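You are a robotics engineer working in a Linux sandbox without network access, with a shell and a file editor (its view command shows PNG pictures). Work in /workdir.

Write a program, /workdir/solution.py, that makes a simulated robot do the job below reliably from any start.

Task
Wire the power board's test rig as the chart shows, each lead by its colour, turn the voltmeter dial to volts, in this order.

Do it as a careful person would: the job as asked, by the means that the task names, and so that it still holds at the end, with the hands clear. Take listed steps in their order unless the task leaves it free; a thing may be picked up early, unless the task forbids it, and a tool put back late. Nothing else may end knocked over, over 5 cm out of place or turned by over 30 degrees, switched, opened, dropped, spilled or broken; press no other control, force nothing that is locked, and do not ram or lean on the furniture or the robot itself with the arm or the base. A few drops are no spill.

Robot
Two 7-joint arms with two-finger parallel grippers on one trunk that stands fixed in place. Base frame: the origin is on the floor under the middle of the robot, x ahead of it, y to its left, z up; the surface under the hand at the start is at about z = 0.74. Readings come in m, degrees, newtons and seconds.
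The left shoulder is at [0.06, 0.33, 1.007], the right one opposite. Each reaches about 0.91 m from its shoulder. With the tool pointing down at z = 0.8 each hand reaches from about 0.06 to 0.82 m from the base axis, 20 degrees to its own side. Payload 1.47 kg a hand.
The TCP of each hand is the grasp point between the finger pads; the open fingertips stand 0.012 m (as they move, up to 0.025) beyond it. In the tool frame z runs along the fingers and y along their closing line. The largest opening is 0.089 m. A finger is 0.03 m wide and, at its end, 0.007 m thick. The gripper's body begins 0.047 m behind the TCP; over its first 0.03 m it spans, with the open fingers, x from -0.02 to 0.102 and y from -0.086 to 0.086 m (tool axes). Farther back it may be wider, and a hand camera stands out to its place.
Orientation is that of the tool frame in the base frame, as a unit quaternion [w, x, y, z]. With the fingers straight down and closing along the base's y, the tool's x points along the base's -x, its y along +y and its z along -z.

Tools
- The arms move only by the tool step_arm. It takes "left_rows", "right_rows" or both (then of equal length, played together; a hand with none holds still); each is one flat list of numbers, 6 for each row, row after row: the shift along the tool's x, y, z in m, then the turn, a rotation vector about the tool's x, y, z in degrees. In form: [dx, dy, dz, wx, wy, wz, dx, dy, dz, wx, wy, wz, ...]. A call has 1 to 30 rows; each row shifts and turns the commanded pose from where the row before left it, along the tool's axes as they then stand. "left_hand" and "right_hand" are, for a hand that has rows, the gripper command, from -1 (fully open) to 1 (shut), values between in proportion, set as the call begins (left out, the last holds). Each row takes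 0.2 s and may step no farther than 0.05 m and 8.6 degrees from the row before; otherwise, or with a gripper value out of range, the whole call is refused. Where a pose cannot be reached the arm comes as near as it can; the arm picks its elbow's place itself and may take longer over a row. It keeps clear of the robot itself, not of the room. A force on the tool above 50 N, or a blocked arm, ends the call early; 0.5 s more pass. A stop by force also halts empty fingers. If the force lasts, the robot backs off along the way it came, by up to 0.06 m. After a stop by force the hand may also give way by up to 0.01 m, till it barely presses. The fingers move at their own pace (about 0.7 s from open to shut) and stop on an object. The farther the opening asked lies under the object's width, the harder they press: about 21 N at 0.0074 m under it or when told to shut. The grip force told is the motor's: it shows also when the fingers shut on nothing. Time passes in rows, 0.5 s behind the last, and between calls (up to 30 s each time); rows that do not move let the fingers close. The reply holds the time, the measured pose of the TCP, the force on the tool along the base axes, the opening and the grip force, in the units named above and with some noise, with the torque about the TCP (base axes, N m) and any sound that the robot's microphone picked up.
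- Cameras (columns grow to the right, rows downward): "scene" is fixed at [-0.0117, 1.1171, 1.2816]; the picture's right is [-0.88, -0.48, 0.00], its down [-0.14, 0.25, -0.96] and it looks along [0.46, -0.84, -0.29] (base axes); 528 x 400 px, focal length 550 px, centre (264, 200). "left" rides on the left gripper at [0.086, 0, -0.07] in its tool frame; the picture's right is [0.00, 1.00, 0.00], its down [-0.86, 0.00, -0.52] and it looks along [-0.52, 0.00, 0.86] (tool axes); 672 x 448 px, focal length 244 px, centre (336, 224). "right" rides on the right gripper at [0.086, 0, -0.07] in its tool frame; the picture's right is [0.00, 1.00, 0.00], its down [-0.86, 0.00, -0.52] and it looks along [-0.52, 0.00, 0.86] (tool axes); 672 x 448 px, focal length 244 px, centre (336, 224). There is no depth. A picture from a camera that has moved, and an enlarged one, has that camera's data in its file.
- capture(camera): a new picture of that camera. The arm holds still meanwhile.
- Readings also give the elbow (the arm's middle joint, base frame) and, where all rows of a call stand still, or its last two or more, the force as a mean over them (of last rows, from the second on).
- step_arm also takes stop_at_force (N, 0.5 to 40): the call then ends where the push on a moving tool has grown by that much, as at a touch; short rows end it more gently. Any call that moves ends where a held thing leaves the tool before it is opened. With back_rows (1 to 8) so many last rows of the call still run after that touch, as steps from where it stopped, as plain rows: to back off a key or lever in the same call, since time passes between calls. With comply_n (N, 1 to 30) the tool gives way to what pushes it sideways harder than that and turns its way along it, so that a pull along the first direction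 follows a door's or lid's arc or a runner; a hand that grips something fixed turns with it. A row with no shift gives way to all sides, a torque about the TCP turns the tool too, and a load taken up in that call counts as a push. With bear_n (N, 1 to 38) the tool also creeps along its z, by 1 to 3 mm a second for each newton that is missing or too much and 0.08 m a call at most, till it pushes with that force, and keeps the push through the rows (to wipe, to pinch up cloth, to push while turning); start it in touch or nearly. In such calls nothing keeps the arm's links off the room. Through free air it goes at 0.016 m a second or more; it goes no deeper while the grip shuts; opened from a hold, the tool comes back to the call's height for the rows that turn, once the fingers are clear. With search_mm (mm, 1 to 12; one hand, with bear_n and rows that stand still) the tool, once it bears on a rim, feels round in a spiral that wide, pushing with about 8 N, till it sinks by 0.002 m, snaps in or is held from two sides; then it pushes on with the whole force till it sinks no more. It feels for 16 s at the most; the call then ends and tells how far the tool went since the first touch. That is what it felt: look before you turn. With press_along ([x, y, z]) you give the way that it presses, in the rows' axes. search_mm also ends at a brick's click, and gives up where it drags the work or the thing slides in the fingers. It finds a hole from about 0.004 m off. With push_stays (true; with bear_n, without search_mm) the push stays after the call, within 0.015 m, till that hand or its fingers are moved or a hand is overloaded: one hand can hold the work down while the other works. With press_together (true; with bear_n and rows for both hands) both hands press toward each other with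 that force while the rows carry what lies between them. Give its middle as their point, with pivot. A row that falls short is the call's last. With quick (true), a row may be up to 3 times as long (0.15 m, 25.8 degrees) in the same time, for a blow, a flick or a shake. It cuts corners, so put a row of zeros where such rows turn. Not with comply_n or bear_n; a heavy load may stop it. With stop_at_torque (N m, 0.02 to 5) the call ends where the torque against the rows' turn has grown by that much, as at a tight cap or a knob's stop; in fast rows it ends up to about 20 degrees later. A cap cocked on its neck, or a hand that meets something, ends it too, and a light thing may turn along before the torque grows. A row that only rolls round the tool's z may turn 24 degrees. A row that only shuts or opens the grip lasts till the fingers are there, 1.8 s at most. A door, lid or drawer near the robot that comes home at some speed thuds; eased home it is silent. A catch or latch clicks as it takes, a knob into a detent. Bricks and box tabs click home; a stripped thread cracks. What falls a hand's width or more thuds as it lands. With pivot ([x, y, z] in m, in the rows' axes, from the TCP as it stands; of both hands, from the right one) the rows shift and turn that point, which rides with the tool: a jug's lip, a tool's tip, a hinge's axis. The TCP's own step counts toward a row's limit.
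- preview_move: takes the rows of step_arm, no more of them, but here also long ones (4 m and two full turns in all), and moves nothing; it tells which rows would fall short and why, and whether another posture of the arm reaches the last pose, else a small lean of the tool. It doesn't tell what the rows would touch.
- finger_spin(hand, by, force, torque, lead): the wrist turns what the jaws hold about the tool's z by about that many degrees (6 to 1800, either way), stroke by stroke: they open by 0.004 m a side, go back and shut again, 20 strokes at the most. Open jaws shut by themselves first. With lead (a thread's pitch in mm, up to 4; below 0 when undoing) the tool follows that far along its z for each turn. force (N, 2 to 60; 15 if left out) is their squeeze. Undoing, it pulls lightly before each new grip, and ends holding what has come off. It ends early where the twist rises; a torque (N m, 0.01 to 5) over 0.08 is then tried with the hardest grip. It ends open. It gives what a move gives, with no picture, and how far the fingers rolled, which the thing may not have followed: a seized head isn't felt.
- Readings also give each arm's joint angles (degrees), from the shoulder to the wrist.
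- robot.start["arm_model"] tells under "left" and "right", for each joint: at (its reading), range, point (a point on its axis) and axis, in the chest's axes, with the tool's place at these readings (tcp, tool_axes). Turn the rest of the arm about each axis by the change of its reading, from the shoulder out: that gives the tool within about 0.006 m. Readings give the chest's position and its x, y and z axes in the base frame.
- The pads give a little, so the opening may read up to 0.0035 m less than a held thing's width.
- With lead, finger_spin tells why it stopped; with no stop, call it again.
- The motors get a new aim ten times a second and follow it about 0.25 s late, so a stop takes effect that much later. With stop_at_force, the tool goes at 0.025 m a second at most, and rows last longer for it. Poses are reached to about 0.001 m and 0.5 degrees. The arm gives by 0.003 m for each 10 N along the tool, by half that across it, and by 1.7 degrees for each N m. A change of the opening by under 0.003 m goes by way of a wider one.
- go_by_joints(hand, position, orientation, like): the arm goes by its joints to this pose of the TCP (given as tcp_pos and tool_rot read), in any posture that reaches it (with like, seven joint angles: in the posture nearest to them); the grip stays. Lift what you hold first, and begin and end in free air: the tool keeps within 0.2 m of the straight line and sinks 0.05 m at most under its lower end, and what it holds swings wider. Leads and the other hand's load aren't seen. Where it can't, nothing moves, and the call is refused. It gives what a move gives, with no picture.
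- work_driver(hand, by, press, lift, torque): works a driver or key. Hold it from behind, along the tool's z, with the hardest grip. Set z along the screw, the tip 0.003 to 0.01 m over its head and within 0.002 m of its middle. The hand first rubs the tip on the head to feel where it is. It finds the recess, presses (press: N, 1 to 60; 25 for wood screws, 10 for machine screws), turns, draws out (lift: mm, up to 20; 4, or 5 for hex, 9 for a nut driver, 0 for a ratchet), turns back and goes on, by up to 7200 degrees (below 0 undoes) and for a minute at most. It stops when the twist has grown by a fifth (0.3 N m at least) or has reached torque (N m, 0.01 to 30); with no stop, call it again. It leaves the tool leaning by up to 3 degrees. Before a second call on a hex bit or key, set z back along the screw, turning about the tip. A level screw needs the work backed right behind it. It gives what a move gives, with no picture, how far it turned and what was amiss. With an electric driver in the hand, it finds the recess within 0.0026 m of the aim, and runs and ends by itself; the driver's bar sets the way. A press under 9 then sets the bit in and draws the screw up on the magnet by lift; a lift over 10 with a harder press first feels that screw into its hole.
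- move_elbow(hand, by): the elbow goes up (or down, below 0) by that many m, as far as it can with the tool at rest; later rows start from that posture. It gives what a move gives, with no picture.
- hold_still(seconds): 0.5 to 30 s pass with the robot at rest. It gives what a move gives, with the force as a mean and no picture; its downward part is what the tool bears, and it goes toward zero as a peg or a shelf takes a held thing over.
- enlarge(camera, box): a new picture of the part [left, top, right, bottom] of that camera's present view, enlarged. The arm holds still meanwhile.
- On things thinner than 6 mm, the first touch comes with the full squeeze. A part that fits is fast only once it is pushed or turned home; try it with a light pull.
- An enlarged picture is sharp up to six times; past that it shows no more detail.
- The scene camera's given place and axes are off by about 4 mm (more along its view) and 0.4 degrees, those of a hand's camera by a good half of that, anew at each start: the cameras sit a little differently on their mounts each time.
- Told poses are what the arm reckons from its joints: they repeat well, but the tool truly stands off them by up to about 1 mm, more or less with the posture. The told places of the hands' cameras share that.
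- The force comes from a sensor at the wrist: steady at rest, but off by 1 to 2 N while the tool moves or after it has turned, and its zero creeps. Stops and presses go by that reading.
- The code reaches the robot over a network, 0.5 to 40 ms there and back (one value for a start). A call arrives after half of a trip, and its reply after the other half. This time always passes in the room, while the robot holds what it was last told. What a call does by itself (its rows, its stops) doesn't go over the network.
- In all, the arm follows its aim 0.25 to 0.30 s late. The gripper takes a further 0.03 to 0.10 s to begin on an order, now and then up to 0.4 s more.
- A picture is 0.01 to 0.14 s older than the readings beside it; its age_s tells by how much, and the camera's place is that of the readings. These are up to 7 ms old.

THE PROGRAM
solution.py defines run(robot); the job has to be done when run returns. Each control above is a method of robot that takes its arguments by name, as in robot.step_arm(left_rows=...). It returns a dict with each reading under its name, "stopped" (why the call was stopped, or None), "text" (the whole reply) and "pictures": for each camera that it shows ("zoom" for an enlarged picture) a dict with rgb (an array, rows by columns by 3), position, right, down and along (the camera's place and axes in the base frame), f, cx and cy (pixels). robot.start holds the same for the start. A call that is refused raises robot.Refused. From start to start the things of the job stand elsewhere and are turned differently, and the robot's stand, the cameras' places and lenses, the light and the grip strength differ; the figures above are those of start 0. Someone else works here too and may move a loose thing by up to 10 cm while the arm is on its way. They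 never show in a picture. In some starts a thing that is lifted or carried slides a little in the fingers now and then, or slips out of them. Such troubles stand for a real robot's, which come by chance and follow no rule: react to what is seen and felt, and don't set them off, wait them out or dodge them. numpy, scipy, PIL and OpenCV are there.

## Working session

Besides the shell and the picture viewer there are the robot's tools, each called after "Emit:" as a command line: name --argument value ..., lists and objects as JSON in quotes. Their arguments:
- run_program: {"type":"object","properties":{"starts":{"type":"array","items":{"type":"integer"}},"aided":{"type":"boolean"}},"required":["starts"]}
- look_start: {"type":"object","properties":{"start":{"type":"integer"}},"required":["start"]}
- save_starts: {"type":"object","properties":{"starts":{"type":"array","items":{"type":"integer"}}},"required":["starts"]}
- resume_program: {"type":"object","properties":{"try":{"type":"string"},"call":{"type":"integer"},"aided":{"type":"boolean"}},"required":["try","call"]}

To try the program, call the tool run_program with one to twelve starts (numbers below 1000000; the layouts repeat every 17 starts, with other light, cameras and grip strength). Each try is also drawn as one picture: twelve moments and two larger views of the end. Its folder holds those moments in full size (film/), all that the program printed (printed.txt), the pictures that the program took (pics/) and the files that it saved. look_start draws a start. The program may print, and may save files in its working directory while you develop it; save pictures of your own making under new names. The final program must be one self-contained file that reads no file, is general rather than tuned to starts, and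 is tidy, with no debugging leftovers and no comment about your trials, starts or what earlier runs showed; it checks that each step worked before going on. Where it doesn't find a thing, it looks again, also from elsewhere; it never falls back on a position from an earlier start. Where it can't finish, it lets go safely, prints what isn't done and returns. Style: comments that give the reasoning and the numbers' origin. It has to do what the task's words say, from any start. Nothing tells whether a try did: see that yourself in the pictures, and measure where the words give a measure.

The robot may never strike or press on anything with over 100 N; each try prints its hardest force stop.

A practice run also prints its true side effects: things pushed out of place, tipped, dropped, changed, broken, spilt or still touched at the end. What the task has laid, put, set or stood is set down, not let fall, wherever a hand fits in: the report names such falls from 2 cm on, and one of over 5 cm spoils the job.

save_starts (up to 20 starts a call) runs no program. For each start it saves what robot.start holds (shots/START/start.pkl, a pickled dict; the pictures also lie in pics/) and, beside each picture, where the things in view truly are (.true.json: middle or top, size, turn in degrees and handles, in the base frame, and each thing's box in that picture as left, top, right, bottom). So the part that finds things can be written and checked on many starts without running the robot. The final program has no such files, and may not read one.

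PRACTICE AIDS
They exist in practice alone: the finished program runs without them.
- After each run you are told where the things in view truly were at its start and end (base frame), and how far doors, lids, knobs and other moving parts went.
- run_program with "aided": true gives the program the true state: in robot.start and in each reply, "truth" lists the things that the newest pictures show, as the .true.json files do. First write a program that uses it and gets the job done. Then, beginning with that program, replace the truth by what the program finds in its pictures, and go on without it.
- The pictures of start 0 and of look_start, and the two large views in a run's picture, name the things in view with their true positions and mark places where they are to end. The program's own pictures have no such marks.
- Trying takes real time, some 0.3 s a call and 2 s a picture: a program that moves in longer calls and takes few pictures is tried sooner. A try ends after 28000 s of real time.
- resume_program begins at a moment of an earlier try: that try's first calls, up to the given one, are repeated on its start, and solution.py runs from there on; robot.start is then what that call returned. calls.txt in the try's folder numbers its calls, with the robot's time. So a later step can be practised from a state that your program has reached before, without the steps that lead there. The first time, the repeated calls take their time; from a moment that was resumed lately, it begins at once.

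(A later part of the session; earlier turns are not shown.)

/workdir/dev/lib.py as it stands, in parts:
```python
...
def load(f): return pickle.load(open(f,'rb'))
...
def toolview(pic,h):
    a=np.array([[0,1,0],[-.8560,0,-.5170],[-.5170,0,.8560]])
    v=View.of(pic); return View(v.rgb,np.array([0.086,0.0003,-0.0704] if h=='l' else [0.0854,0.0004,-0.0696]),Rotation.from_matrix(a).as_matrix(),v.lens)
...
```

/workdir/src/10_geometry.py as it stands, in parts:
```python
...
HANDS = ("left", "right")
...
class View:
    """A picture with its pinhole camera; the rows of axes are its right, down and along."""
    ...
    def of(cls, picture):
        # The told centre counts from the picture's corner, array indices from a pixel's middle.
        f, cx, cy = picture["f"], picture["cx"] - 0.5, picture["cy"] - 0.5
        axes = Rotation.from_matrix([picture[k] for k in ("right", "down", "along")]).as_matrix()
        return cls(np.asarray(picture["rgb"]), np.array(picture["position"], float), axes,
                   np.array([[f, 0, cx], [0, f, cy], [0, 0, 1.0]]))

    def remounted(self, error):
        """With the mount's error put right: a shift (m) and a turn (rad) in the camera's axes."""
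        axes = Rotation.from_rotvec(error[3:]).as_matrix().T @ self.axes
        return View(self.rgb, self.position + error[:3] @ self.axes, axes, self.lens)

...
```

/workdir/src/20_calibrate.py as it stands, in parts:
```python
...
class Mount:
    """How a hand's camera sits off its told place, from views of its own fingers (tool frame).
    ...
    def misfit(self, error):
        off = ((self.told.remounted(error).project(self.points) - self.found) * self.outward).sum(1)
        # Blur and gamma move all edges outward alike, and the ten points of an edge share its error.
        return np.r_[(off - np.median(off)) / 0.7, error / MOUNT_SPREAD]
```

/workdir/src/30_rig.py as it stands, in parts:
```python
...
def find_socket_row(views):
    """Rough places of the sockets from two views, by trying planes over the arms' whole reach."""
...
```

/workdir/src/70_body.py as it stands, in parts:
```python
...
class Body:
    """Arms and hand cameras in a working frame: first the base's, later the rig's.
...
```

```bash
cd /workdir && cat > dev/t16.py <<'E'
exec(open('dev/lib.py').read())
def pic(n):
    p=json.load(open(f'runs/009_start12/pics/{n}.json')); p['rgb']=np.array(Image.open(f'runs/009_start12/pics/{n}.png')); return p
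st=load('shots/12/start.pkl'); N={'left':['000','004','008','013','018','024'],'right':['000','005','010','015','020','026']}
class R: start=st
b=Body(R)
for k in (2,4,5,6):
  M={h:Mount([b.finger_views[h][0]]+[toolview(pic(n+'_'+h),h[0]) for n in N[h][1:k]]) for h in HANDS}
  print(k,[(m.sure,np.round(m.error*1000,1),np.median(np.abs(m.misfit(m.error)))) for m in M.values()])
  if k==2: row=find_socket_row([View.of(pic(N[h][1]+'_'+h)).remounted(M[h].error) for h in HANDS]); print(len(row),np.round(row[:,:2].T,3))
E
python dev/t16.py | sed 's/np.float64//g;s/np.True_/T/g'; tail -5 runs/009_start12/log.txt | cut -c1-250; cat runs/009_start12/calls.txt | cut -c1-100 | tail -12
```

```text
2 [(T, array([ 0.6, -0.4, -0.1, -0.4, -1. , -0.2]), (0.1415644551381977)), (T, array([-0.5,  0.5, -4.8, -0.3, -0.9, -0.6]), (0.11889626102143083))]
13 [[ 0.7    0.7    0.7    0.7    0.7    0.7    0.7    0.695  0.695  0.695
   0.695  0.695  0.695]
 [-0.365 -0.313 -0.26  -0.168 -0.122 -0.075 -0.029  0.017  0.099  0.146
   0.192  0.275  0.327]]
4 [(T, array([ 0.8, -0.2, -0.1, -0.4, -1.3,  1.4]), (0.1779215976692451)), (T, array([-0.7,  0.7, -4.8, -0.5, -0.7, -1.1]), (0.15000488139209334))]
5 [(T, array([ 0.7, -0.3, -0.1, -0.4, -0.9,  0.6]), (0.16492927055689277)), (T, array([-0.6,  0.7, -4.8, -0.5, -0.7, -0.1]), (0.11827032260343132))]
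6 [(T, array([ 0.7, -0.3, -0.1, -0.4, -0.9,  0.6]), (0.16887668691596378)), (T, array([-0.6,  0.7, -4.8, -0.4, -0.7, -0. ]), (0.11288141790693204))]
  14.0 r [-120.1 -291.4  185.9] yaw 0 F[0.6, 0.2, -0.6] o88.8 j7 -171 left joints allow a turn about the tool's z of: [20.0, -330.0] right joints allow a turn about the tool's z of: [350.0, -40.0]
  16.7 l [-120.1  209.   187.1] yaw 0 F[0.0, 0.3, -0.5] o88.8 j7 -141 left joints allow a turn about the tool's z of: [30.0, -310.0] right joints allow a turn about the tool's z of: [320.0, -20.0]
  16.7 r [-119.5 -209.5  187.4] yaw 0 F[0.9, 0.6, -0.6] o88.8 j7 -152 left joints allow a turn about the tool's z of: [30.0, -310.0] right joints allow a turn about the tool's z of: [320.0, -20.0]
  19.4 l [-120.2  347.1  187.5] yaw -0 F[-0.4, 0.0, -0.7] o88.8 j7 -169 left joints allow a turn about the tool's z of: [40.0, -350.0] right joints allow a turn about the tool's z of: [360.0, -40.0]
  19.4 r [-119.9 -345.5  185.8] yaw -0 F[0.8, 0.7, -0.4] o88.8 j7 -175 left joints allow a turn about the tool's z of: [40.0, -350.0] right joints allow a turn about the tool's z of: [360.0, -40.0]
14 14.1 s capture
15 14.1 s enlarge
16 16.7 s step_arm
17 16.7 s capture
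18 16.8 s enlarge
19 16.8 s capture
20 16.8 s enlarge
21 19.4 s step_arm
22 19.4 s capture
23 19.4 s enlarge
24 19.4 s capture
25 19.4 s enlarge
```

```bash
cd /workdir && ls src dev runs && wc -l src/*.py && cat src/05_debug.py src/10_geometry.py
```

```text
dev:
base.py
build.sh
cal7.pkl
geo.py
lay.py
lib.py
mont.py
short.sed
t1.py
t10.py
t11.py
t12.py
t13.py
t14.py
t15.py
t16.py
t2.py
t3.py
t4.py
t5.py
t6.py
t7.py
t8.py
t9.py

runs:
002_start0
003_start0
004_start0
005_start10
006_start1
006_start16
006_start5
007_start0
007_start10
007_start11
007_start13
007_start15
007_start2
007_start3
007_start5
007_start6
007_start8
008_start0
008_start8
009_start1
009_start10
009_start11
009_start12
009_start14
009_start15
009_start16
009_start3
009_start4
009_start7
009_start8
009_start9

src:
05_debug.py
10_geometry.py
20_calibrate.py
30_rig.py
40_read.py
45_dial.py
50_leads.py
70_body.py
80_job.py
   21 src/05_debug.py
  110 src/10_geometry.py
   51 src/20_calibrate.py
   82 src/30_rig.py
  122 src/40_read.py
   62 src/45_dial.py
  213 src/50_leads.py
  133 src/70_body.py
   90 src/80_job.py
  884 total
import pickle as _pk, re as _re  #DBG
_LOG, _N = [], [0, 0]  #DBG
def note(*a):  #DBG
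    if not _LOG: _LOG.append(open("log.txt", "w"))  #DBG
    print(*a, file=_LOG[0], flush=True)  #DBG
def _plain(v):  #DBG
    if isinstance(v, View): return {"VIEW": (v.rgb, v.position, v.axes, v.lens)}  #DBG
    if isinstance(v, Lead): return {"LEAD": (v.colour, v.chain, v.homes, v.found)}  #DBG
    if isinstance(v, dict): return {k: _plain(x) for k, x in v.items()}  #DBG
    if isinstance(v, (list, tuple)): return type(v)(_plain(x) for x in v)  #DBG
    return v  #DBG
def keep(name, **things):  #DBG
    _N[0] += 1; note("keep", f"k{_N[0]:03d}_{name}")  #DBG
    _pk.dump(_plain(things), open(f"k{_N[0]:03d}_{name}.pkl", "wb"))  #DBG
def trace(body, control, arguments, reply):  #DBG
    extra = [l for l in reply["text"].split("\n") if not l.startswith(("time", "left_", "right_", "chest", "stops so", "left joints", "right joints"))]  #DBG
    extra = _re.sub(r"the force on the tool |\(the readings are from after the stop\)|\((left|right) hand\)", "", " ".join(extra))[:170]  #DBG
    for h in HANDS:  #DBG
        if h + "_rows" in arguments or arguments.get("hand") == h:  #DBG
            p, R = body.pose(h)  #DBG
            note(f"  {reply['time']:.1f} {h[0]} {np.round((p - [0, 0, 0.74]) * 1000, 1)} yaw {yaw_of(-R[:, 0]):.0f} F{reply[h + '_contact_force']} o{reply[h + '_opening'] * 1000:.1f} j7 {reply[h + '_joint angles'][6]:.0f}", extra)  #DBG
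import itertools
from collections import Counter
from dataclasses import dataclass
from functools import lru_cache

import cv2
import numpy as np
from scipy import ndimage, optimize
from scipy.spatial import cKDTree
from scipy.spatial.transform import Rotation

HANDS = ("left", "right")
SIDE = {"left": 1, "right": -1}
X, Y, Z = np.eye(3)


class Trouble(Exception):
    """A step that the job depends on can't be done."""


# ---------------------------------------------------------------- geometry

def turn(axis, degrees):
    return Rotation.from_rotvec(np.radians(degrees) * axis).as_matrix()


def tool_axes(yaw=0.0, lean=0.0):
    """Fingers down with the camera behind them, tips leaning ahead by lean, all turned by yaw."""
    return turn(Z, yaw) @ turn(Y, -lean) @ np.diag([-1.0, 1.0, -1.0])


def heading(yaw):
    return np.stack([np.cos(np.radians(yaw)), np.sin(np.radians(yaw))], -1)


def yaw_of(vector):
    return np.degrees(np.arctan2(vector[..., 1], vector[..., 0]))


def wrap(degrees):
    return (degrees + 180.0) % 360.0 - 180.0


def unit(vector):
    return vector / (np.linalg.norm(vector, axis=-1, keepdims=True) + 1e-12)


def local(points, origin, yaw):
    """Table points as (along, across) of a line through origin."""
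    c, s = heading(yaw)
    return (points - origin) @ np.array([[c, -s], [s, c]])


@dataclass
class View:
    """A picture with its pinhole camera; the rows of axes are its right, down and along."""
    rgb: np.ndarray
    position: np.ndarray
    axes: np.ndarray
    lens: np.ndarray

    @classmethod
    def of(cls, picture):
        # The told centre counts from the picture's corner, array indices from a pixel's middle.
        f, cx, cy = picture["f"], picture["cx"] - 0.5, picture["cy"] - 0.5
        axes = Rotation.from_matrix([picture[k] for k in ("right", "down", "along")]).as_matrix()
        return cls(np.asarray(picture["rgb"]), np.array(picture["position"], float), axes,
                   np.array([[f, 0, cx], [0, f, cy], [0, 0, 1.0]]))

    def remounted(self, error):
        """With the mount's error put right: a shift (m) and a turn (rad) in the camera's axes."""
        axes = Rotation.from_rotvec(error[3:]).as_matrix().T @ self.axes
        return View(self.rgb, self.position + error[:3] @ self.axes, axes, self.lens)

    def within(self, origin, axes):
        """The same view in a frame that has this origin and these axes (as columns)."""
        return View(self.rgb, (self.position - origin) @ axes, self.axes @ axes, self.lens)

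    def project(self, points):
        seen = (np.asarray(points) - self.position) @ (self.lens @ self.axes).T
        return seen[..., :2] / seen[..., 2:]

    def onto_level(self, points, z):
        """Where the lines of sight through these points meet the height z."""
        rays = points - self.position
        return self.position + rays * ((z - self.position[2]) / rays[..., 2])[..., None]

    def flatten(self, origin, across, down, size):
        """The picture laid on a plane, with a mask of what it covers.

        origin is the first pixel's place, across and down are one pixel's steps."""
        warp = self.lens @ self.axes @ np.column_stack([across, down, origin - self.position])
        flat = cv2.warpPerspective(self.rgb.astype(np.float32), warp, size, borderMode=cv2.BORDER_REPLICATE,
                                   flags=cv2.INTER_CUBIC | cv2.WARP_INVERSE_MAP)
        seen = cv2.warpPerspective(np.ones(self.rgb.shape[:2], np.uint8), warp, size,
                                   flags=cv2.INTER_NEAREST | cv2.WARP_INVERSE_MAP)
        columns, rows = np.arange(size[0]), np.arange(size[1])[:, None]
        ahead = warp[2, 0] * columns + warp[2, 1] * rows + warp[2, 2] > 0
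        return np.maximum(flat, 0.0), (seen > 0) & ahead


def peaks(score, least, apart):
    """Local maxima as (column, row, score), refined by a parabola to a part of a pixel."""
    top = (score == cv2.dilate(score, np.ones((apart, apart), np.uint8))) & (score > least)
    found = []
    for row, column in np.argwhere(top[1:-1, 1:-1]) + 1:
        lines = score[row, column - 1:column + 2], score[row - 1:row + 2, column]
        du, dv = ((a - c) / (2 * (a - 2 * b + c) - 1e-9) for a, b, c in lines)
        found.append((column + du, row + dv, score[row, column]))
    return found
```

```bash
cd /workdir && cat src/50_leads.py dev/lib.py dev/t14.py
```

```text
# ---------------------------------------------------------------- the leads on the table
# A lead is a chain of nodes from pin tip to pin tip: 15 mm of pin, 30 of body (12 mm thick) and
# 10 of sleeve at each end, and 0.42 m of 4 mm cable between.

LINK, NODES = 0.01, 54
BODY, CABLE = 3, 6      # the nodes at the body's middle and where the bare cable begins
RADII = np.r_[0.002, 0.004, 0.006, 0.006, 0.006, 0.004, [0.002] * (NODES - 12), 0.004, 0.006, 0.006, 0.006, 0.004, 0.002]
BARE, UNSEEN = -1, -2   # labels of the map beside the indices of COLOURS
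MAP_CORNER, MAP_PIXEL, MAP_SIZE = np.array([0.0, 0.65]), 0.001, (1300, 480)


def map_pixels(points):
    """(row, column) of table points."""
    return (MAP_CORNER - points) / MAP_PIXEL


def map_places(pixels):
    return MAP_CORNER - pixels * MAP_PIXEL


def sample(image, points, order=1):
    return ndimage.map_coordinates(image, np.moveaxis(map_pixels(points), -1, 0), order=order, mode="nearest")


def resampled(line, count):
    run = np.r_[0, np.cumsum(np.linalg.norm(np.diff(line, axis=0), axis=1))]
    return np.column_stack([np.interp(np.linspace(0, run[-1], count), run, axis) for axis in line.T])


class TableMap:
    """The table from above: which lead shows at each pixel, and from where that was seen."""

    def __init__(self, views, height):
        self.height, self.level = height, height + 0.004      # between a cable's middle and a plug's
        self.labels = np.full(MAP_SIZE[::-1], UNSEEN, np.int8)
        self.eyes = np.zeros(MAP_SIZE[::-1] + (3,), np.float32) + Z * 9
        self.places = map_places(np.moveaxis(np.indices(self.labels.shape), 0, -1))
        self.near, self.right, self.left = self.find_edges(views)
        self.on_table = self.inside(self.places, 0.002)
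        for view in views:
            self.add(view)

    def flatten(self, view):
        return view.flatten(np.r_[MAP_CORNER, self.level], -Y * MAP_PIXEL, -X * MAP_PIXEL, MAP_SIZE)

    def inside(self, points, margin):
        x, y = points[..., 0], points[..., 1]
        return (x > self.near + margin) & (x < -0.003) & (y > self.right + margin) & (y < self.left - margin)

    def find_edges(self, views):
        """The table ends where its colour, taken from before the sockets, gives out."""
        middle = np.abs(self.places - [-0.14, 0.0]) < [0.11, 0.3]
        alike, seen = np.zeros((2,) + self.labels.shape, bool)
        for flat, covered in map(self.flatten, views):
            ratio = (flat + 1) / np.median(flat[covered & middle.all(-1)], 0)
            light = ratio.mean(2)
            alike |= covered & (np.ptp(ratio, axis=2) < 0.3 * light) & (light > 0.6) & (light < 1.6)
            seen |= covered

        def last(axis, start, step):
            within = seen & middle[..., axis]
            share = (alike & within).sum(axis) / (within.sum(axis) + 1e-9)
            off = np.convolve(share[start::step] < 0.6, np.ones(15), "valid") == 15    # wider than any plug
            return start + step * (off.argmax() if off.any() else len(off))

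        rows, columns = np.round(map_pixels(np.array([-0.2, 0.0]))).astype(int)
        return (MAP_CORNER[0] - last(1, rows, 1) * MAP_PIXEL,
                MAP_CORNER[1] - last(0, columns + 300, 1) * MAP_PIXEL, MAP_CORNER[1] - last(0, columns - 300, -1) * MAP_PIXEL)

    def add(self, view):
        """Take over this view wherever it saw the table from nearer by than the map has it."""
        flat, seen = self.flatten(view)
        seen &= self.on_table
        if not seen.any():
            return
        grey = np.median(flat[seen], 0)
        light = np.where(seen, (flat / grey).mean(2), 1.0)
        # The table's own shading: a median over 60 mm passes over cables and plugs.
        shade = cv2.medianBlur(np.clip(light[::2, ::2] * 128, 1, 255).astype(np.uint8), 31) / np.float32(128)
        labels = colour_of(flat / (grey * cv2.resize(shade, MAP_SIZE)[..., None]))
        for index in range(len(COLOURS)):
            # Specks, scratches and the shadow along a cable are thinner than a cable.
            mine = (labels == index).astype(np.uint8)
            kernel = cv2.getStructuringElement(cv2.MORPH_CROSS, (3, 3))
            labels[mine > cv2.morphologyEx(mine, cv2.MORPH_OPEN, kernel)] = BARE
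        distance = np.linalg.norm(np.dstack([self.places, 0 * light + self.level]) - view.position, axis=2)
        before = np.linalg.norm(np.dstack([self.places, 0 * light + self.level]) - self.eyes, axis=2)
        better = cv2.erode(seen.astype(np.uint8), np.ones((3, 3), np.uint8)).astype(bool) & (distance < before + 0.01)
        self.labels[better], self.eyes[better] = labels[better], view.position

    def evidence(self, colour):
        """1 on this lead, 0 on the bare table, a half where it may be hidden."""
        own = np.where(self.labels == COLOURS.index(colour), 1.0, np.where(self.labels == BARE, 0.0, 0.5))
        return cv2.GaussianBlur(own.astype(np.float32), (0, 0), 0.9)

    def at_height(self, points, heights):
        """Where things that show at these places of the map are, if they are so high over the table."""
        eyes = self.eyes[tuple(np.clip(map_pixels(points), 4, np.array(self.labels.shape) - 1).astype(int).T)]
        share = (self.height + heights - self.level) / (eyes[:, 2] - self.level)
        return points + share[:, None] * (eyes[:, :2] - points) * (eyes[:, 2:] < 9)


def plug_pattern():
    """Points round a plug's body (along, across) with weights: above 0 for its colour, below for none."""
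    parts = [(np.arange(-14, 15, 2), (-5, -2.5, 0, 2.5, 5), 1.0), (np.arange(-12, 13, 3), (-8.5, 8.5), -0.45),
             ((19, 21), (-5, -3.5, 3.5, 5), -0.2), ((34, 37, 40), (-1.5, 0, 1.5), -0.15),
             ((-20, -23, -26), (-6, 6), -0.15), (np.arange(-35, -16, 3), (-1, 0, 1), 0.4)]
    points = [list(itertools.product(along, across)) for along, across, _ in parts]
    weights = np.concatenate([np.full(len(p), part[2] / len(p)) for p, part in zip(points, parts)])
    return np.vstack(points) / 1000, weights, len(points[0])


def find_plugs(table, colour, count):
    """Up to count loose plugs of this colour, as (middle of the body, yaw of the pin)."""
    own = (table.labels == COLOURS.index(colour)).astype(np.float32)
    evidence, (pattern, weights, in_body) = table.evidence(colour), plug_pattern()

    def spots(poses):
        along = heading(poses[:, 2])[:, None]
        return poses[:, None, :2] + pattern[:, :1] * along + pattern[:, 1:] * along[..., ::-1] * [-1, 1]

    def best_of(poses):
        return poses[(sample(evidence, spots(poses)) @ weights).argmax()]

    plugs = []
    while len(plugs) < count:
        thick = map_places(np.argwhere(cv2.GaussianBlur(own, (0, 0), 4.0)[::2, ::2] > 0.5) * 2)[:1500]
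        if not len(thick):
            break
        pose = best_of(np.array([(*point, yaw) for point in thick for yaw in range(-180, 180, 10)]))
        for shift, angle in ((0.001, 3.0), (0.0003, 1.0)):
            pose = best_of(pose + np.array(list(itertools.product(range(-3, 4), repeat=3))) * [shift, shift, angle])
        body = spots(pose[None])[0, :in_body]
        if sample(evidence, body).mean() < 0.72 or sample(own, body).mean() < 0.5:
            break
        plugs.append((table.at_height(pose[None, :2], np.array([0.006]))[0], wrap(pose[2])))
        # What this plug explains is no evidence for the next, and no evidence against one that touches it.
        taken = (np.abs(local(table.places, pose[:2], pose[2])) < [0.019, 0.0065]).all(-1)
        own[taken], evidence[taken] = 0.0, 0.2
    return plugs


def trace_cable(evidence, start, yaw, finish):
    """The likeliest way of a cable from start, in 5 mm steps, by a beam search; finish may be None."""
    bends = np.array([-26, -16, -8, -3, 0, 3, 8, 16, 26])
    gain = np.minimum(cv2.GaussianBlur(evidence, (0, 0), 1.2), 0.85) - 0.55
    paths, yaws, scores = np.array([[start]]), np.array([yaw]), np.zeros(1)
    best, best_score = paths[0], -np.inf
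    for step in range(92):
        parent = np.repeat(np.arange(len(paths)), len(bends))
        yaws = (yaws[:, None] + bends).ravel()
        tips = paths[parent, -1] + 0.005 * heading(yaws)
        scores = (scores[:, None] - (bends / 60) ** 2).ravel() + sample(gain, tips)
        if step > 8:    # running along its own track explains nothing new
            scores -= 0.35 * (np.abs(paths[parent, :-6] - tips[:, None]).max(2).min(1) < 0.003)
        order = np.argsort(-scores)
        cells = np.round(np.column_stack([tips / 0.003, wrap(yaws) / 20]))[order]
        keep = order[np.sort(np.unique(cells, axis=0, return_index=True)[1])[:250]]
        paths = np.concatenate([paths[parent[keep]], tips[keep, None]], 1)
        yaws, scores = yaws[keep], scores[keep]
        final = scores - (0 if finish is None else 300 * np.linalg.norm(paths[:, -1] - finish, axis=1))
        if (step >= 55 or finish is None) and final.max() > best_score:
            best, best_score = paths[final.argmax()], final.max()
    return best


def hanging(nodes):
    """Height over the table of the nodes that follow a plug in its socket: the cable is down after 0.11 m."""
    return 0.002 + 0.04 * (1 + np.cos(np.pi * np.clip((nodes - CABLE + 0.5) * LINK / 0.11, 0, 1))) / 2


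@dataclass
class Lead:
    colour: str
    chain: np.ndarray
    homes: tuple     # for each end the socket that it is in, or None
    found: tuple     # for each end whether its plug was made out

    def flipped(self):
        return Lead(self.colour, self.chain[::-1], self.homes[::-1], self.found[::-1])

    def heights(self):
        nodes = np.arange(NODES)
        return np.max([RADII] + [hanging(n) for n, home in zip((nodes, nodes[::-1]), self.homes) if home is not None], 0)


def find_lead(table, colour, homes, sockets):
    """The lead of this colour, of which the sockets in homes already hold plugs; or None."""
    evidence = table.evidence(colour)
    own = table.places[table.labels == COLOURS.index(colour)]
    ends = [(sockets[home, :2] - [0.015, 0], 0.0) for home in homes] + find_plugs(table, colour, 2 - len(homes))
    if not ends or not len(own):
        return None
    homes = (*homes, None, None)[:2]
    shown = []      # where each end's cable shows in the map: a raised one seems nearer to the boxes
    for (middle, yaw), home in zip(ends, homes):
        sleeve = middle - 0.028 * heading(yaw)
        if home is not None:
            sleeve = own[np.linalg.norm(table.at_height(own, np.full(len(own), SOCKET_HEIGHT)) - sleeve, axis=1).argmin()]
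        shown.append(sleeve)
    cable = trace_cable(evidence, shown[0], ends[0][1] + 180, shown[1] if len(ends) == 2 else None)
    if len(cable) < 8:
        return None
    found = (True, len(ends) == 2)
    if len(ends) < 2:
        ends.append((cable[-3], yaw_of(cable[-1] - cable[-6])))
        cable = cable[:-6]
    plugs = [middle + LINK * (BODY - np.arange(CABLE))[:, None] * heading(yaw) for middle, yaw in ends]
    lead = Lead(colour, np.vstack([plugs[0], resampled(cable, NODES - 2 * CABLE), plugs[1][::-1]]), homes, found)
    lead.chain[CABLE:-CABLE] = table.at_height(lead.chain[CABLE:-CABLE], lead.heights()[CABLE:-CABLE])
    return lead
import sys,pickle,time,re,glob,json
from PIL import Image
def load(f): return pickle.load(open(f,'rb'))
for _f in sorted(glob.glob('/workdir/src/*.py')): exec(compile(open(_f).read(),_f,'exec'))
S7=[0,2,3,5,6,8,10,11,13,15]
def toolview(pic,h):
    a=np.array([[0,1,0],[-.8560,0,-.5170],[-.5170,0,.8560]])
    v=View.of(pic); return View(v.rgb,np.array([0.086,0.0003,-0.0704] if h=='l' else [0.0854,0.0004,-0.0696]),Rotation.from_matrix(a).as_matrix(),v.lens)
def cal7(s,h): return Mount([toolview(load(f'runs/007_start{s}/{n}{h}.pkl')[0],h) for n in 'ABCK'])
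def show(a,f='/tmp/a.png'): Image.fromarray(np.clip(a,0,255).astype(np.uint8)).save(f)
OFFS=np.array([.661,.609,.526,.480,.434,.352,.306,.260,.214,.168,.076,.024,-.028])
def dial_of(s): return np.array([t for t in json.load(open(f'/workdir/shots/{s%17}/pics/000_scene.true.json'))['things']+json.load(open(f'/workdir/shots/{s%17}/pics/000_right.true.json'))['things'] if 'dial' in t['name']][0]['centre'])
PAL=np.array([[230,40,40],[240,210,0],[30,170,60],[50,100,230],[0,0,0],[90,90,90],[225,225,225]],np.uint8)
def draw(table,leads,extra=(),scale=1):
    im=PAL[table.labels].copy(); im=(im*0.5+112).astype(np.uint8)
    im=cv2.resize(im,None,fx=scale,fy=scale,interpolation=cv2.INTER_NEAREST)
    def px(p): return np.round(((map_pixels(p)[...,::-1]+.5)*scale-.5)*8).astype(np.int32)
    for l in list(leads)+list(extra):
        if l is None: continue
        c=tuple(int(x) for x in PAL[COLOURS.index(l.colour)]*0.8)
        cv2.polylines(im,[px(l.chain)],False,c,1,cv2.LINE_AA,3)
        for k in (0,-1): cv2.circle(im,tuple(int(x) for x in px(l.chain[k])),20,(255,0,255) if l.found[k] else (0,255,255),-1,cv2.LINE_AA,3)
    return im
SOCK=np.array([[0,f-.3165,0.782] for f in OFFS])
def _un(v):
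    if isinstance(v,dict): return View(*v['VIEW']) if 'VIEW' in v else Lead(*v['LEAD']) if 'LEAD' in v else {k:_un(x) for k,x in v.items()}
    if isinstance(v,(list,tuple)): return type(v)(_un(x) for x in v)
    return v
def kept(pat,i=0): return _un(load(sorted(glob.glob('/workdir/runs/'+pat+'.pkl'))[i]))
def note(*a): print(*a)
def keep(*a,**k): pass
exec(open('dev/lib.py').read())
CAL=load('dev/cal7.pkl'); ims=[]
for s in S7:
    D=dial_of(s); o=np.array([D[0]-.04,D[1]+.3165,0])
    V=lambda n:View.of(load(f'runs/007_start{s}/{n}.pkl')[0]).remounted(CAL[s][n[1]]).within(o,np.eye(3))
    t=time.time(); T=TableMap([V('Slz'),V('Srz')],0.74); t1=time.time()
    leads=[find_lead(T,c,(),SOCK) for c in COLOURS]
    tr=load(f'runs/007_start{s}/Al.pkl')[1]['truth']+load(f'runs/007_start{s}/Ar.pkl')[1]['truth']; err=[]
    for l in leads:
        for ch in (l.chain,l.chain[::-1]):
            yaw=yaw_of(ch[0]-ch[4]); c=ch[BODY]+0.004*heading(yaw)
            q=min([q for q in tr if q['name']==l.colour+' test plug'],key=lambda q:np.linalg.norm(np.array(q['centre'][:2])-o[:2]-c))
            err.append([*local(np.array(q['centre'][:2])-o[:2],c,yaw)*1000,wrap(q['yaw']-90-yaw)])
    print(s,np.round([T.near,T.right,T.left],3),round(t1-t,1),round(time.time()-t1,1),'mean',np.round(np.mean(err,0),1),'max',np.round(np.abs(err).max(0),1),[round(np.linalg.norm(np.diff(l.chain,axis=0),axis=1).sum(),2) for l in leads])
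    ims.append(cv2.resize(draw(T,leads)[:340,150:1150],None,fx=.75,fy=.75,interpolation=cv2.INTER_AREA))
show(np.vstack([np.hstack(ims[i:i+2]) for i in range(0,10,2)]))
```

```bash
cd /workdir && cat src/70_body.py src/80_job.py dev/build.sh
```

```text
# ---------------------------------------------------------------- the robot

WIDEST = 0.0887
POSTURE = [50, -18, -20, 105, -5, 90, -150]    # elbow up, the wrist wound so that it can turn outward


def other(hand):
    return HANDS[1 - HANDS.index(hand)]


def rotation_of(quaternion):
    return Rotation.from_quat(np.roll(quaternion, -1)).as_matrix()


def rows_between(start, goal, step, degrees):
    """step_arm rows for a straight, evenly turning move between two (position, axes)."""
    spin = Rotation.from_matrix(start[1].T @ goal[1]).as_rotvec()
    shift = start[1].T @ (goal[0] - start[0])
    count = int(max(1, np.ceil(np.linalg.norm(shift) / step), np.ceil(np.degrees(np.linalg.norm(spin)) / degrees)))
    return [[*Rotation.from_rotvec(-spin * i / count).apply(shift / count), *np.degrees(spin / count)]
            for i in range(count)]


class Body:
    """Arms and hand cameras in a working frame: first the base's, later the rig's.

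    Every move is reckoned from the measured pose, so what a stop or a sag leaves behind doesn't add up."""

    def __init__(self, robot):
        self.robot, self.readings, self.heard = robot, dict(robot.start), ""
        self.origin, self.axes = np.zeros(3), np.eye(3)
        self.finger_views = {hand: [self.in_tool(hand, robot.start["pictures"][hand])] for hand in HANDS}
        self.mounts = {}

    def call(self, control, **arguments):
        """Returns whether the call ran through without being stopped."""
        reply = getattr(self.robot, control)(**arguments)
        self.readings.update(reply)
        self.heard += reply["text"]
        trace(self, control, arguments, reply)  #DBG
        return not reply["stopped"]

    def pose(self, hand):
        return ((np.array(self.readings[hand + "_tcp_pos"]) - self.origin) @ self.axes,
                self.axes.T @ rotation_of(self.readings[hand + "_tool_rot"]))

    def opening(self, hand):
        return self.readings[hand + "_opening"]

    def from_base(self, point):
        return (np.array(point) - self.origin) @ self.axes

    def move(self, hand, position=None, axes=None, step=0.04, opening=None, still=0, **options):
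        """A straight move; what is left out stays as it is."""
        now = self.pose(hand)
        goal = now[0] if position is None else np.array(position, float), now[1] if axes is None else axes
        rows = rows_between(now, goal, step, 8.0) + [[0.0] * 6] * still
        if opening is not None:
            options[hand + "_hand"] = float(1 - 2 * opening / WIDEST)
        return all(self.call("step_arm", **{hand + "_rows": np.ravel(rows[i:i + 30]).tolist()}, **options)
                   for i in range(0, len(rows), 30))

    def shift(self, hand, by, **options):
        return self.move(hand, self.pose(hand)[0] + by, **options)

    def settle(self, hand, position, axes, **options):
        """Move, then take out what the arm falls short by; returns whether it got within 1 mm."""
        for _ in range(4):
            if not self.move(hand, position, axes, still=2, **options):
                return False
            if np.linalg.norm(self.pose(hand)[0] - position) < 0.0005:
                break
        return np.linalg.norm(self.pose(hand)[0] - position) < 0.001

    def move_both(self, goals):
        """Both hands at once through free air, to {hand: (position, axes)}."""
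        rows = {hand: rows_between(self.pose(hand), goals[hand], 0.04, 8.0) for hand in HANDS}
        count = max(map(len, rows.values())) + 1
        rows = {hand: rows[hand] + [[0.0] * 6] * (count - len(rows[hand])) for hand in HANDS}
        return all(self.call("step_arm", **{h + "_rows": np.ravel(rows[h][i:i + 30]).tolist() for h in HANDS})
                   for i in range(0, count, 30))

    def go_by_joints(self, hand, position, axes):
        quaternion = np.roll(Rotation.from_matrix(self.axes @ axes).as_quat(), 1)
        try:
            return self.call("go_by_joints", hand=hand, position=(self.origin + self.axes @ position).tolist(),
                             orientation=quaternion.tolist(), like=POSTURE)
        except self.robot.Refused:
            return self.move(hand, position, axes)

    def in_reach(self, hand, poses, aside=None):
        """Whether the hand can pass through these poses, after the other one has gone to aside."""
        starts = [self.pose(hand)] + poses
        rows = {hand: [[0.0] * 6] + [rows_between(a, b, np.inf, np.inf)[0] for a, b in zip(starts, poses)]}
        if aside is not None:
            rows[other(hand)] = rows_between(self.pose(other(hand)), aside, np.inf, np.inf) + [[0.0] * 6] * len(poses)
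        text = self.robot.preview_move(**{h + "_rows": np.ravel(r).tolist() for h, r in rows.items()})["text"]
        note("preview", text[:260])  #DBG
        return "fall short" not in text

    def in_tool(self, hand, picture):
        return View.of(picture).within(np.array(self.readings[hand + "_tcp_pos"]),
                                       rotation_of(self.readings[hand + "_tool_rot"]))

    def calibrate(self):
        self.mounts = {hand: Mount(views) for hand, views in self.finger_views.items()}
        return all(mount.sure for mount in self.mounts.values())

    def glance(self, hand):
        """The whole picture as told, taken with the fingers wide open; it also serves to find the mount."""
        picture = self.robot.capture(camera=hand)["pictures"][hand]
        self.finger_views[hand].append(self.in_tool(hand, picture))
        return View.of(picture).within(self.origin, self.axes)

    def enlarge(self, hand, points):
        """A picture as told that these points just fit in, as far as the camera's field allows."""
        position, axes = self.pose(hand)
        camera = self.mounts[hand].camera()
        pixels, size = camera.project((np.array(points) - position) @ axes), np.array(camera.rgb.shape[::-1])
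        low, high = np.clip(pixels.min(0), 0, size), np.clip(pixels.max(0), 0, size)
        span = size * np.clip(((high - low) / size).max(), 1 / 6, 1)     # the picture's shape; sharp to six times
        corner = np.clip((low + high - span) / 2, 0, size - span)
        box = np.round(np.r_[corner, corner + span]).astype(int).tolist()
        return View.of(self.robot.enlarge(camera=hand, box=box)["pictures"]["zoom"]).within(self.origin, self.axes)

    def look(self, hand, points):
        return self.enlarge(hand, points).remounted(self.mounts[hand].error)


def corners(xs, ys, zs):
    return np.array(list(itertools.product(xs, ys, zs)))


# ---------------------------------------------------------------- the job

class Job:
    def __init__(self, robot):
        self.body = Body(robot)

    def pair(self, x, y, z, lean=0.0):
        return {hand: (np.array([x, SIDE[hand] * y, z]), tool_axes(0, lean)) for hand in HANDS}

    def find_rig(self):
        """Finds the sockets, makes their row the working frame and reads the words on the boxes."""
        body = self.body
        for x, y, z, lean in ((0.33, 0.16, 1.05, 30), (0.30, 0.26, 1.0, 35), (0.38, 0.14, 1.1, 20)):
            for hand, pose in self.pair(x, y, z, lean).items():
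                body.go_by_joints(hand, *pose)
            body.call("step_arm", left_rows=[0.0] * 12, right_rows=[0.0] * 12, left_hand=-1, right_hand=-1)
            shots = [(hand, body.glance(hand)) for hand in HANDS]
            body.calibrate()
            row = find_socket_row([view.remounted(body.mounts[hand].error) for hand, view in shots])
            if len(row) >= 8:
                break
        else:
            raise Trouble("the rig's sockets weren't found")
        body.origin, body.axes = row_frame(row)
        shots, sharp = [(hand, view.within(body.origin, body.axes)) for hand, view in shots], []
        level, half = np.median(row[:, 2]), np.ptp(row[:, 1]) / 2
        for number, y in enumerate((0.13, half - 0.055, 0.21, half)):
            body.move_both(self.pair(-0.12, y, level + 0.148, 30))
            for hand in HANDS:
                shots.append((hand, body.glance(hand)))
                face = corners([0], SIDE[hand] * y + np.array([-0.16, 0.16]), [level - 0.06, level + 0.065])
                sharp.append((hand, body.enlarge(hand, face)))
            if number and body.calibrate():
                sockets = measure_sockets(shots + sharp, body.mounts, level)
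                if len(sockets) >= len(row):
                    break
        else:
            raise Trouble("the sockets couldn't be measured")
        origin, axes = row_frame(sockets)
        body.origin, body.axes = body.origin + body.axes @ origin, body.axes @ axes
        self.sockets = (sockets - origin) @ axes
        self.level = self.sockets[:, 2].mean()
        self.table = self.level - SOCKET_HEIGHT
        self.legend = Legend([view.remounted(body.mounts[hand].error).within(origin, axes) for hand, view in sharp],
                             self.sockets)
        keep("rig", origin=body.origin, axes=body.axes, sockets=self.sockets, errors={h: m.error for h, m in body.mounts.items()}, sharp=[view.remounted(body.mounts[hand].error).within(origin, axes) for hand, view in sharp])  #DBG

    def read_wiring(self):
        """{colour: its two sockets}, as the chart has it."""
        ends = {}
        chart = corners([CHART_X], [-0.32, 0.32], self.level + np.array([0.05, 0.42]))
        for x, y, rise in ((-0.15, 0.13, 0.39), (-0.2, 0.22, 0.42), (-0.11, 0.16, 0.33)):
            self.body.move_both(self.pair(x, y, self.level + rise, 55))
            for hand in HANDS:
                view = self.body.look(hand, chart)
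                keep("chart", view=view)  #DBG
                ends.update(read_chart(view, self.legend))
                if len(set(ends.values())) == 2 * len(COLOURS):
                    return {colour: (ends[colour, 0], ends[colour, 1]) for colour in COLOURS}
        raise Trouble("the chart couldn't be read")

    def survey_views(self):
        poses = self.pair(-0.17, 0.2, self.table + 0.39)
        self.body.move_both(poses)
        return [self.body.look(hand, corners([-0.38, 0.02], SIDE[hand] * np.array([-0.03, 0.46]), [self.table]))
                for hand in HANDS]

    def look_at_dial(self, hand, guess):
        for aside, back in ((0.05, 0.01), (0.08, 0.04)):
            views = []
            for side in (1, -1):
                self.body.move(hand, guess + [-back, side * aside, 0.135], tool_axes(), still=1)
                views.append(self.body.look(hand, guess + corners([-0.05, 0.05], [-0.09, 0.09], [-0.01])))
            keep("dial", views=views, guess=guess)  #DBG
            dial = measure_dial(views, guess)
            if dial is not None:
                return dial
        raise Trouble("the dial wasn't made out")


def run(robot):
    job = Job(robot)
    job.find_rig()
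    print(len(job.sockets), job.read_wiring())
    keep("survey", views=job.survey_views(), table=job.table)
    meter = job.legend.title_likeness(Word.typeset("METER")).argmax()
    c, p, v = job.look_at_dial("right", job.sockets[job.legend.box == meter].mean(0) + [0.04, 0, 0.078])
    print(np.round(job.body.origin + job.body.axes @ c, 4), round(p, 1), round(v, 1))
#!/bin/bash
cd /workdir
if [ "$1" = final ]; then cat src/*.py | grep -v '#DBG' > solution.py; else cat src/*.py > solution.py; fi
python -c "compile(open('solution.py').read(),'s','exec')" && wc -l solution.py
```

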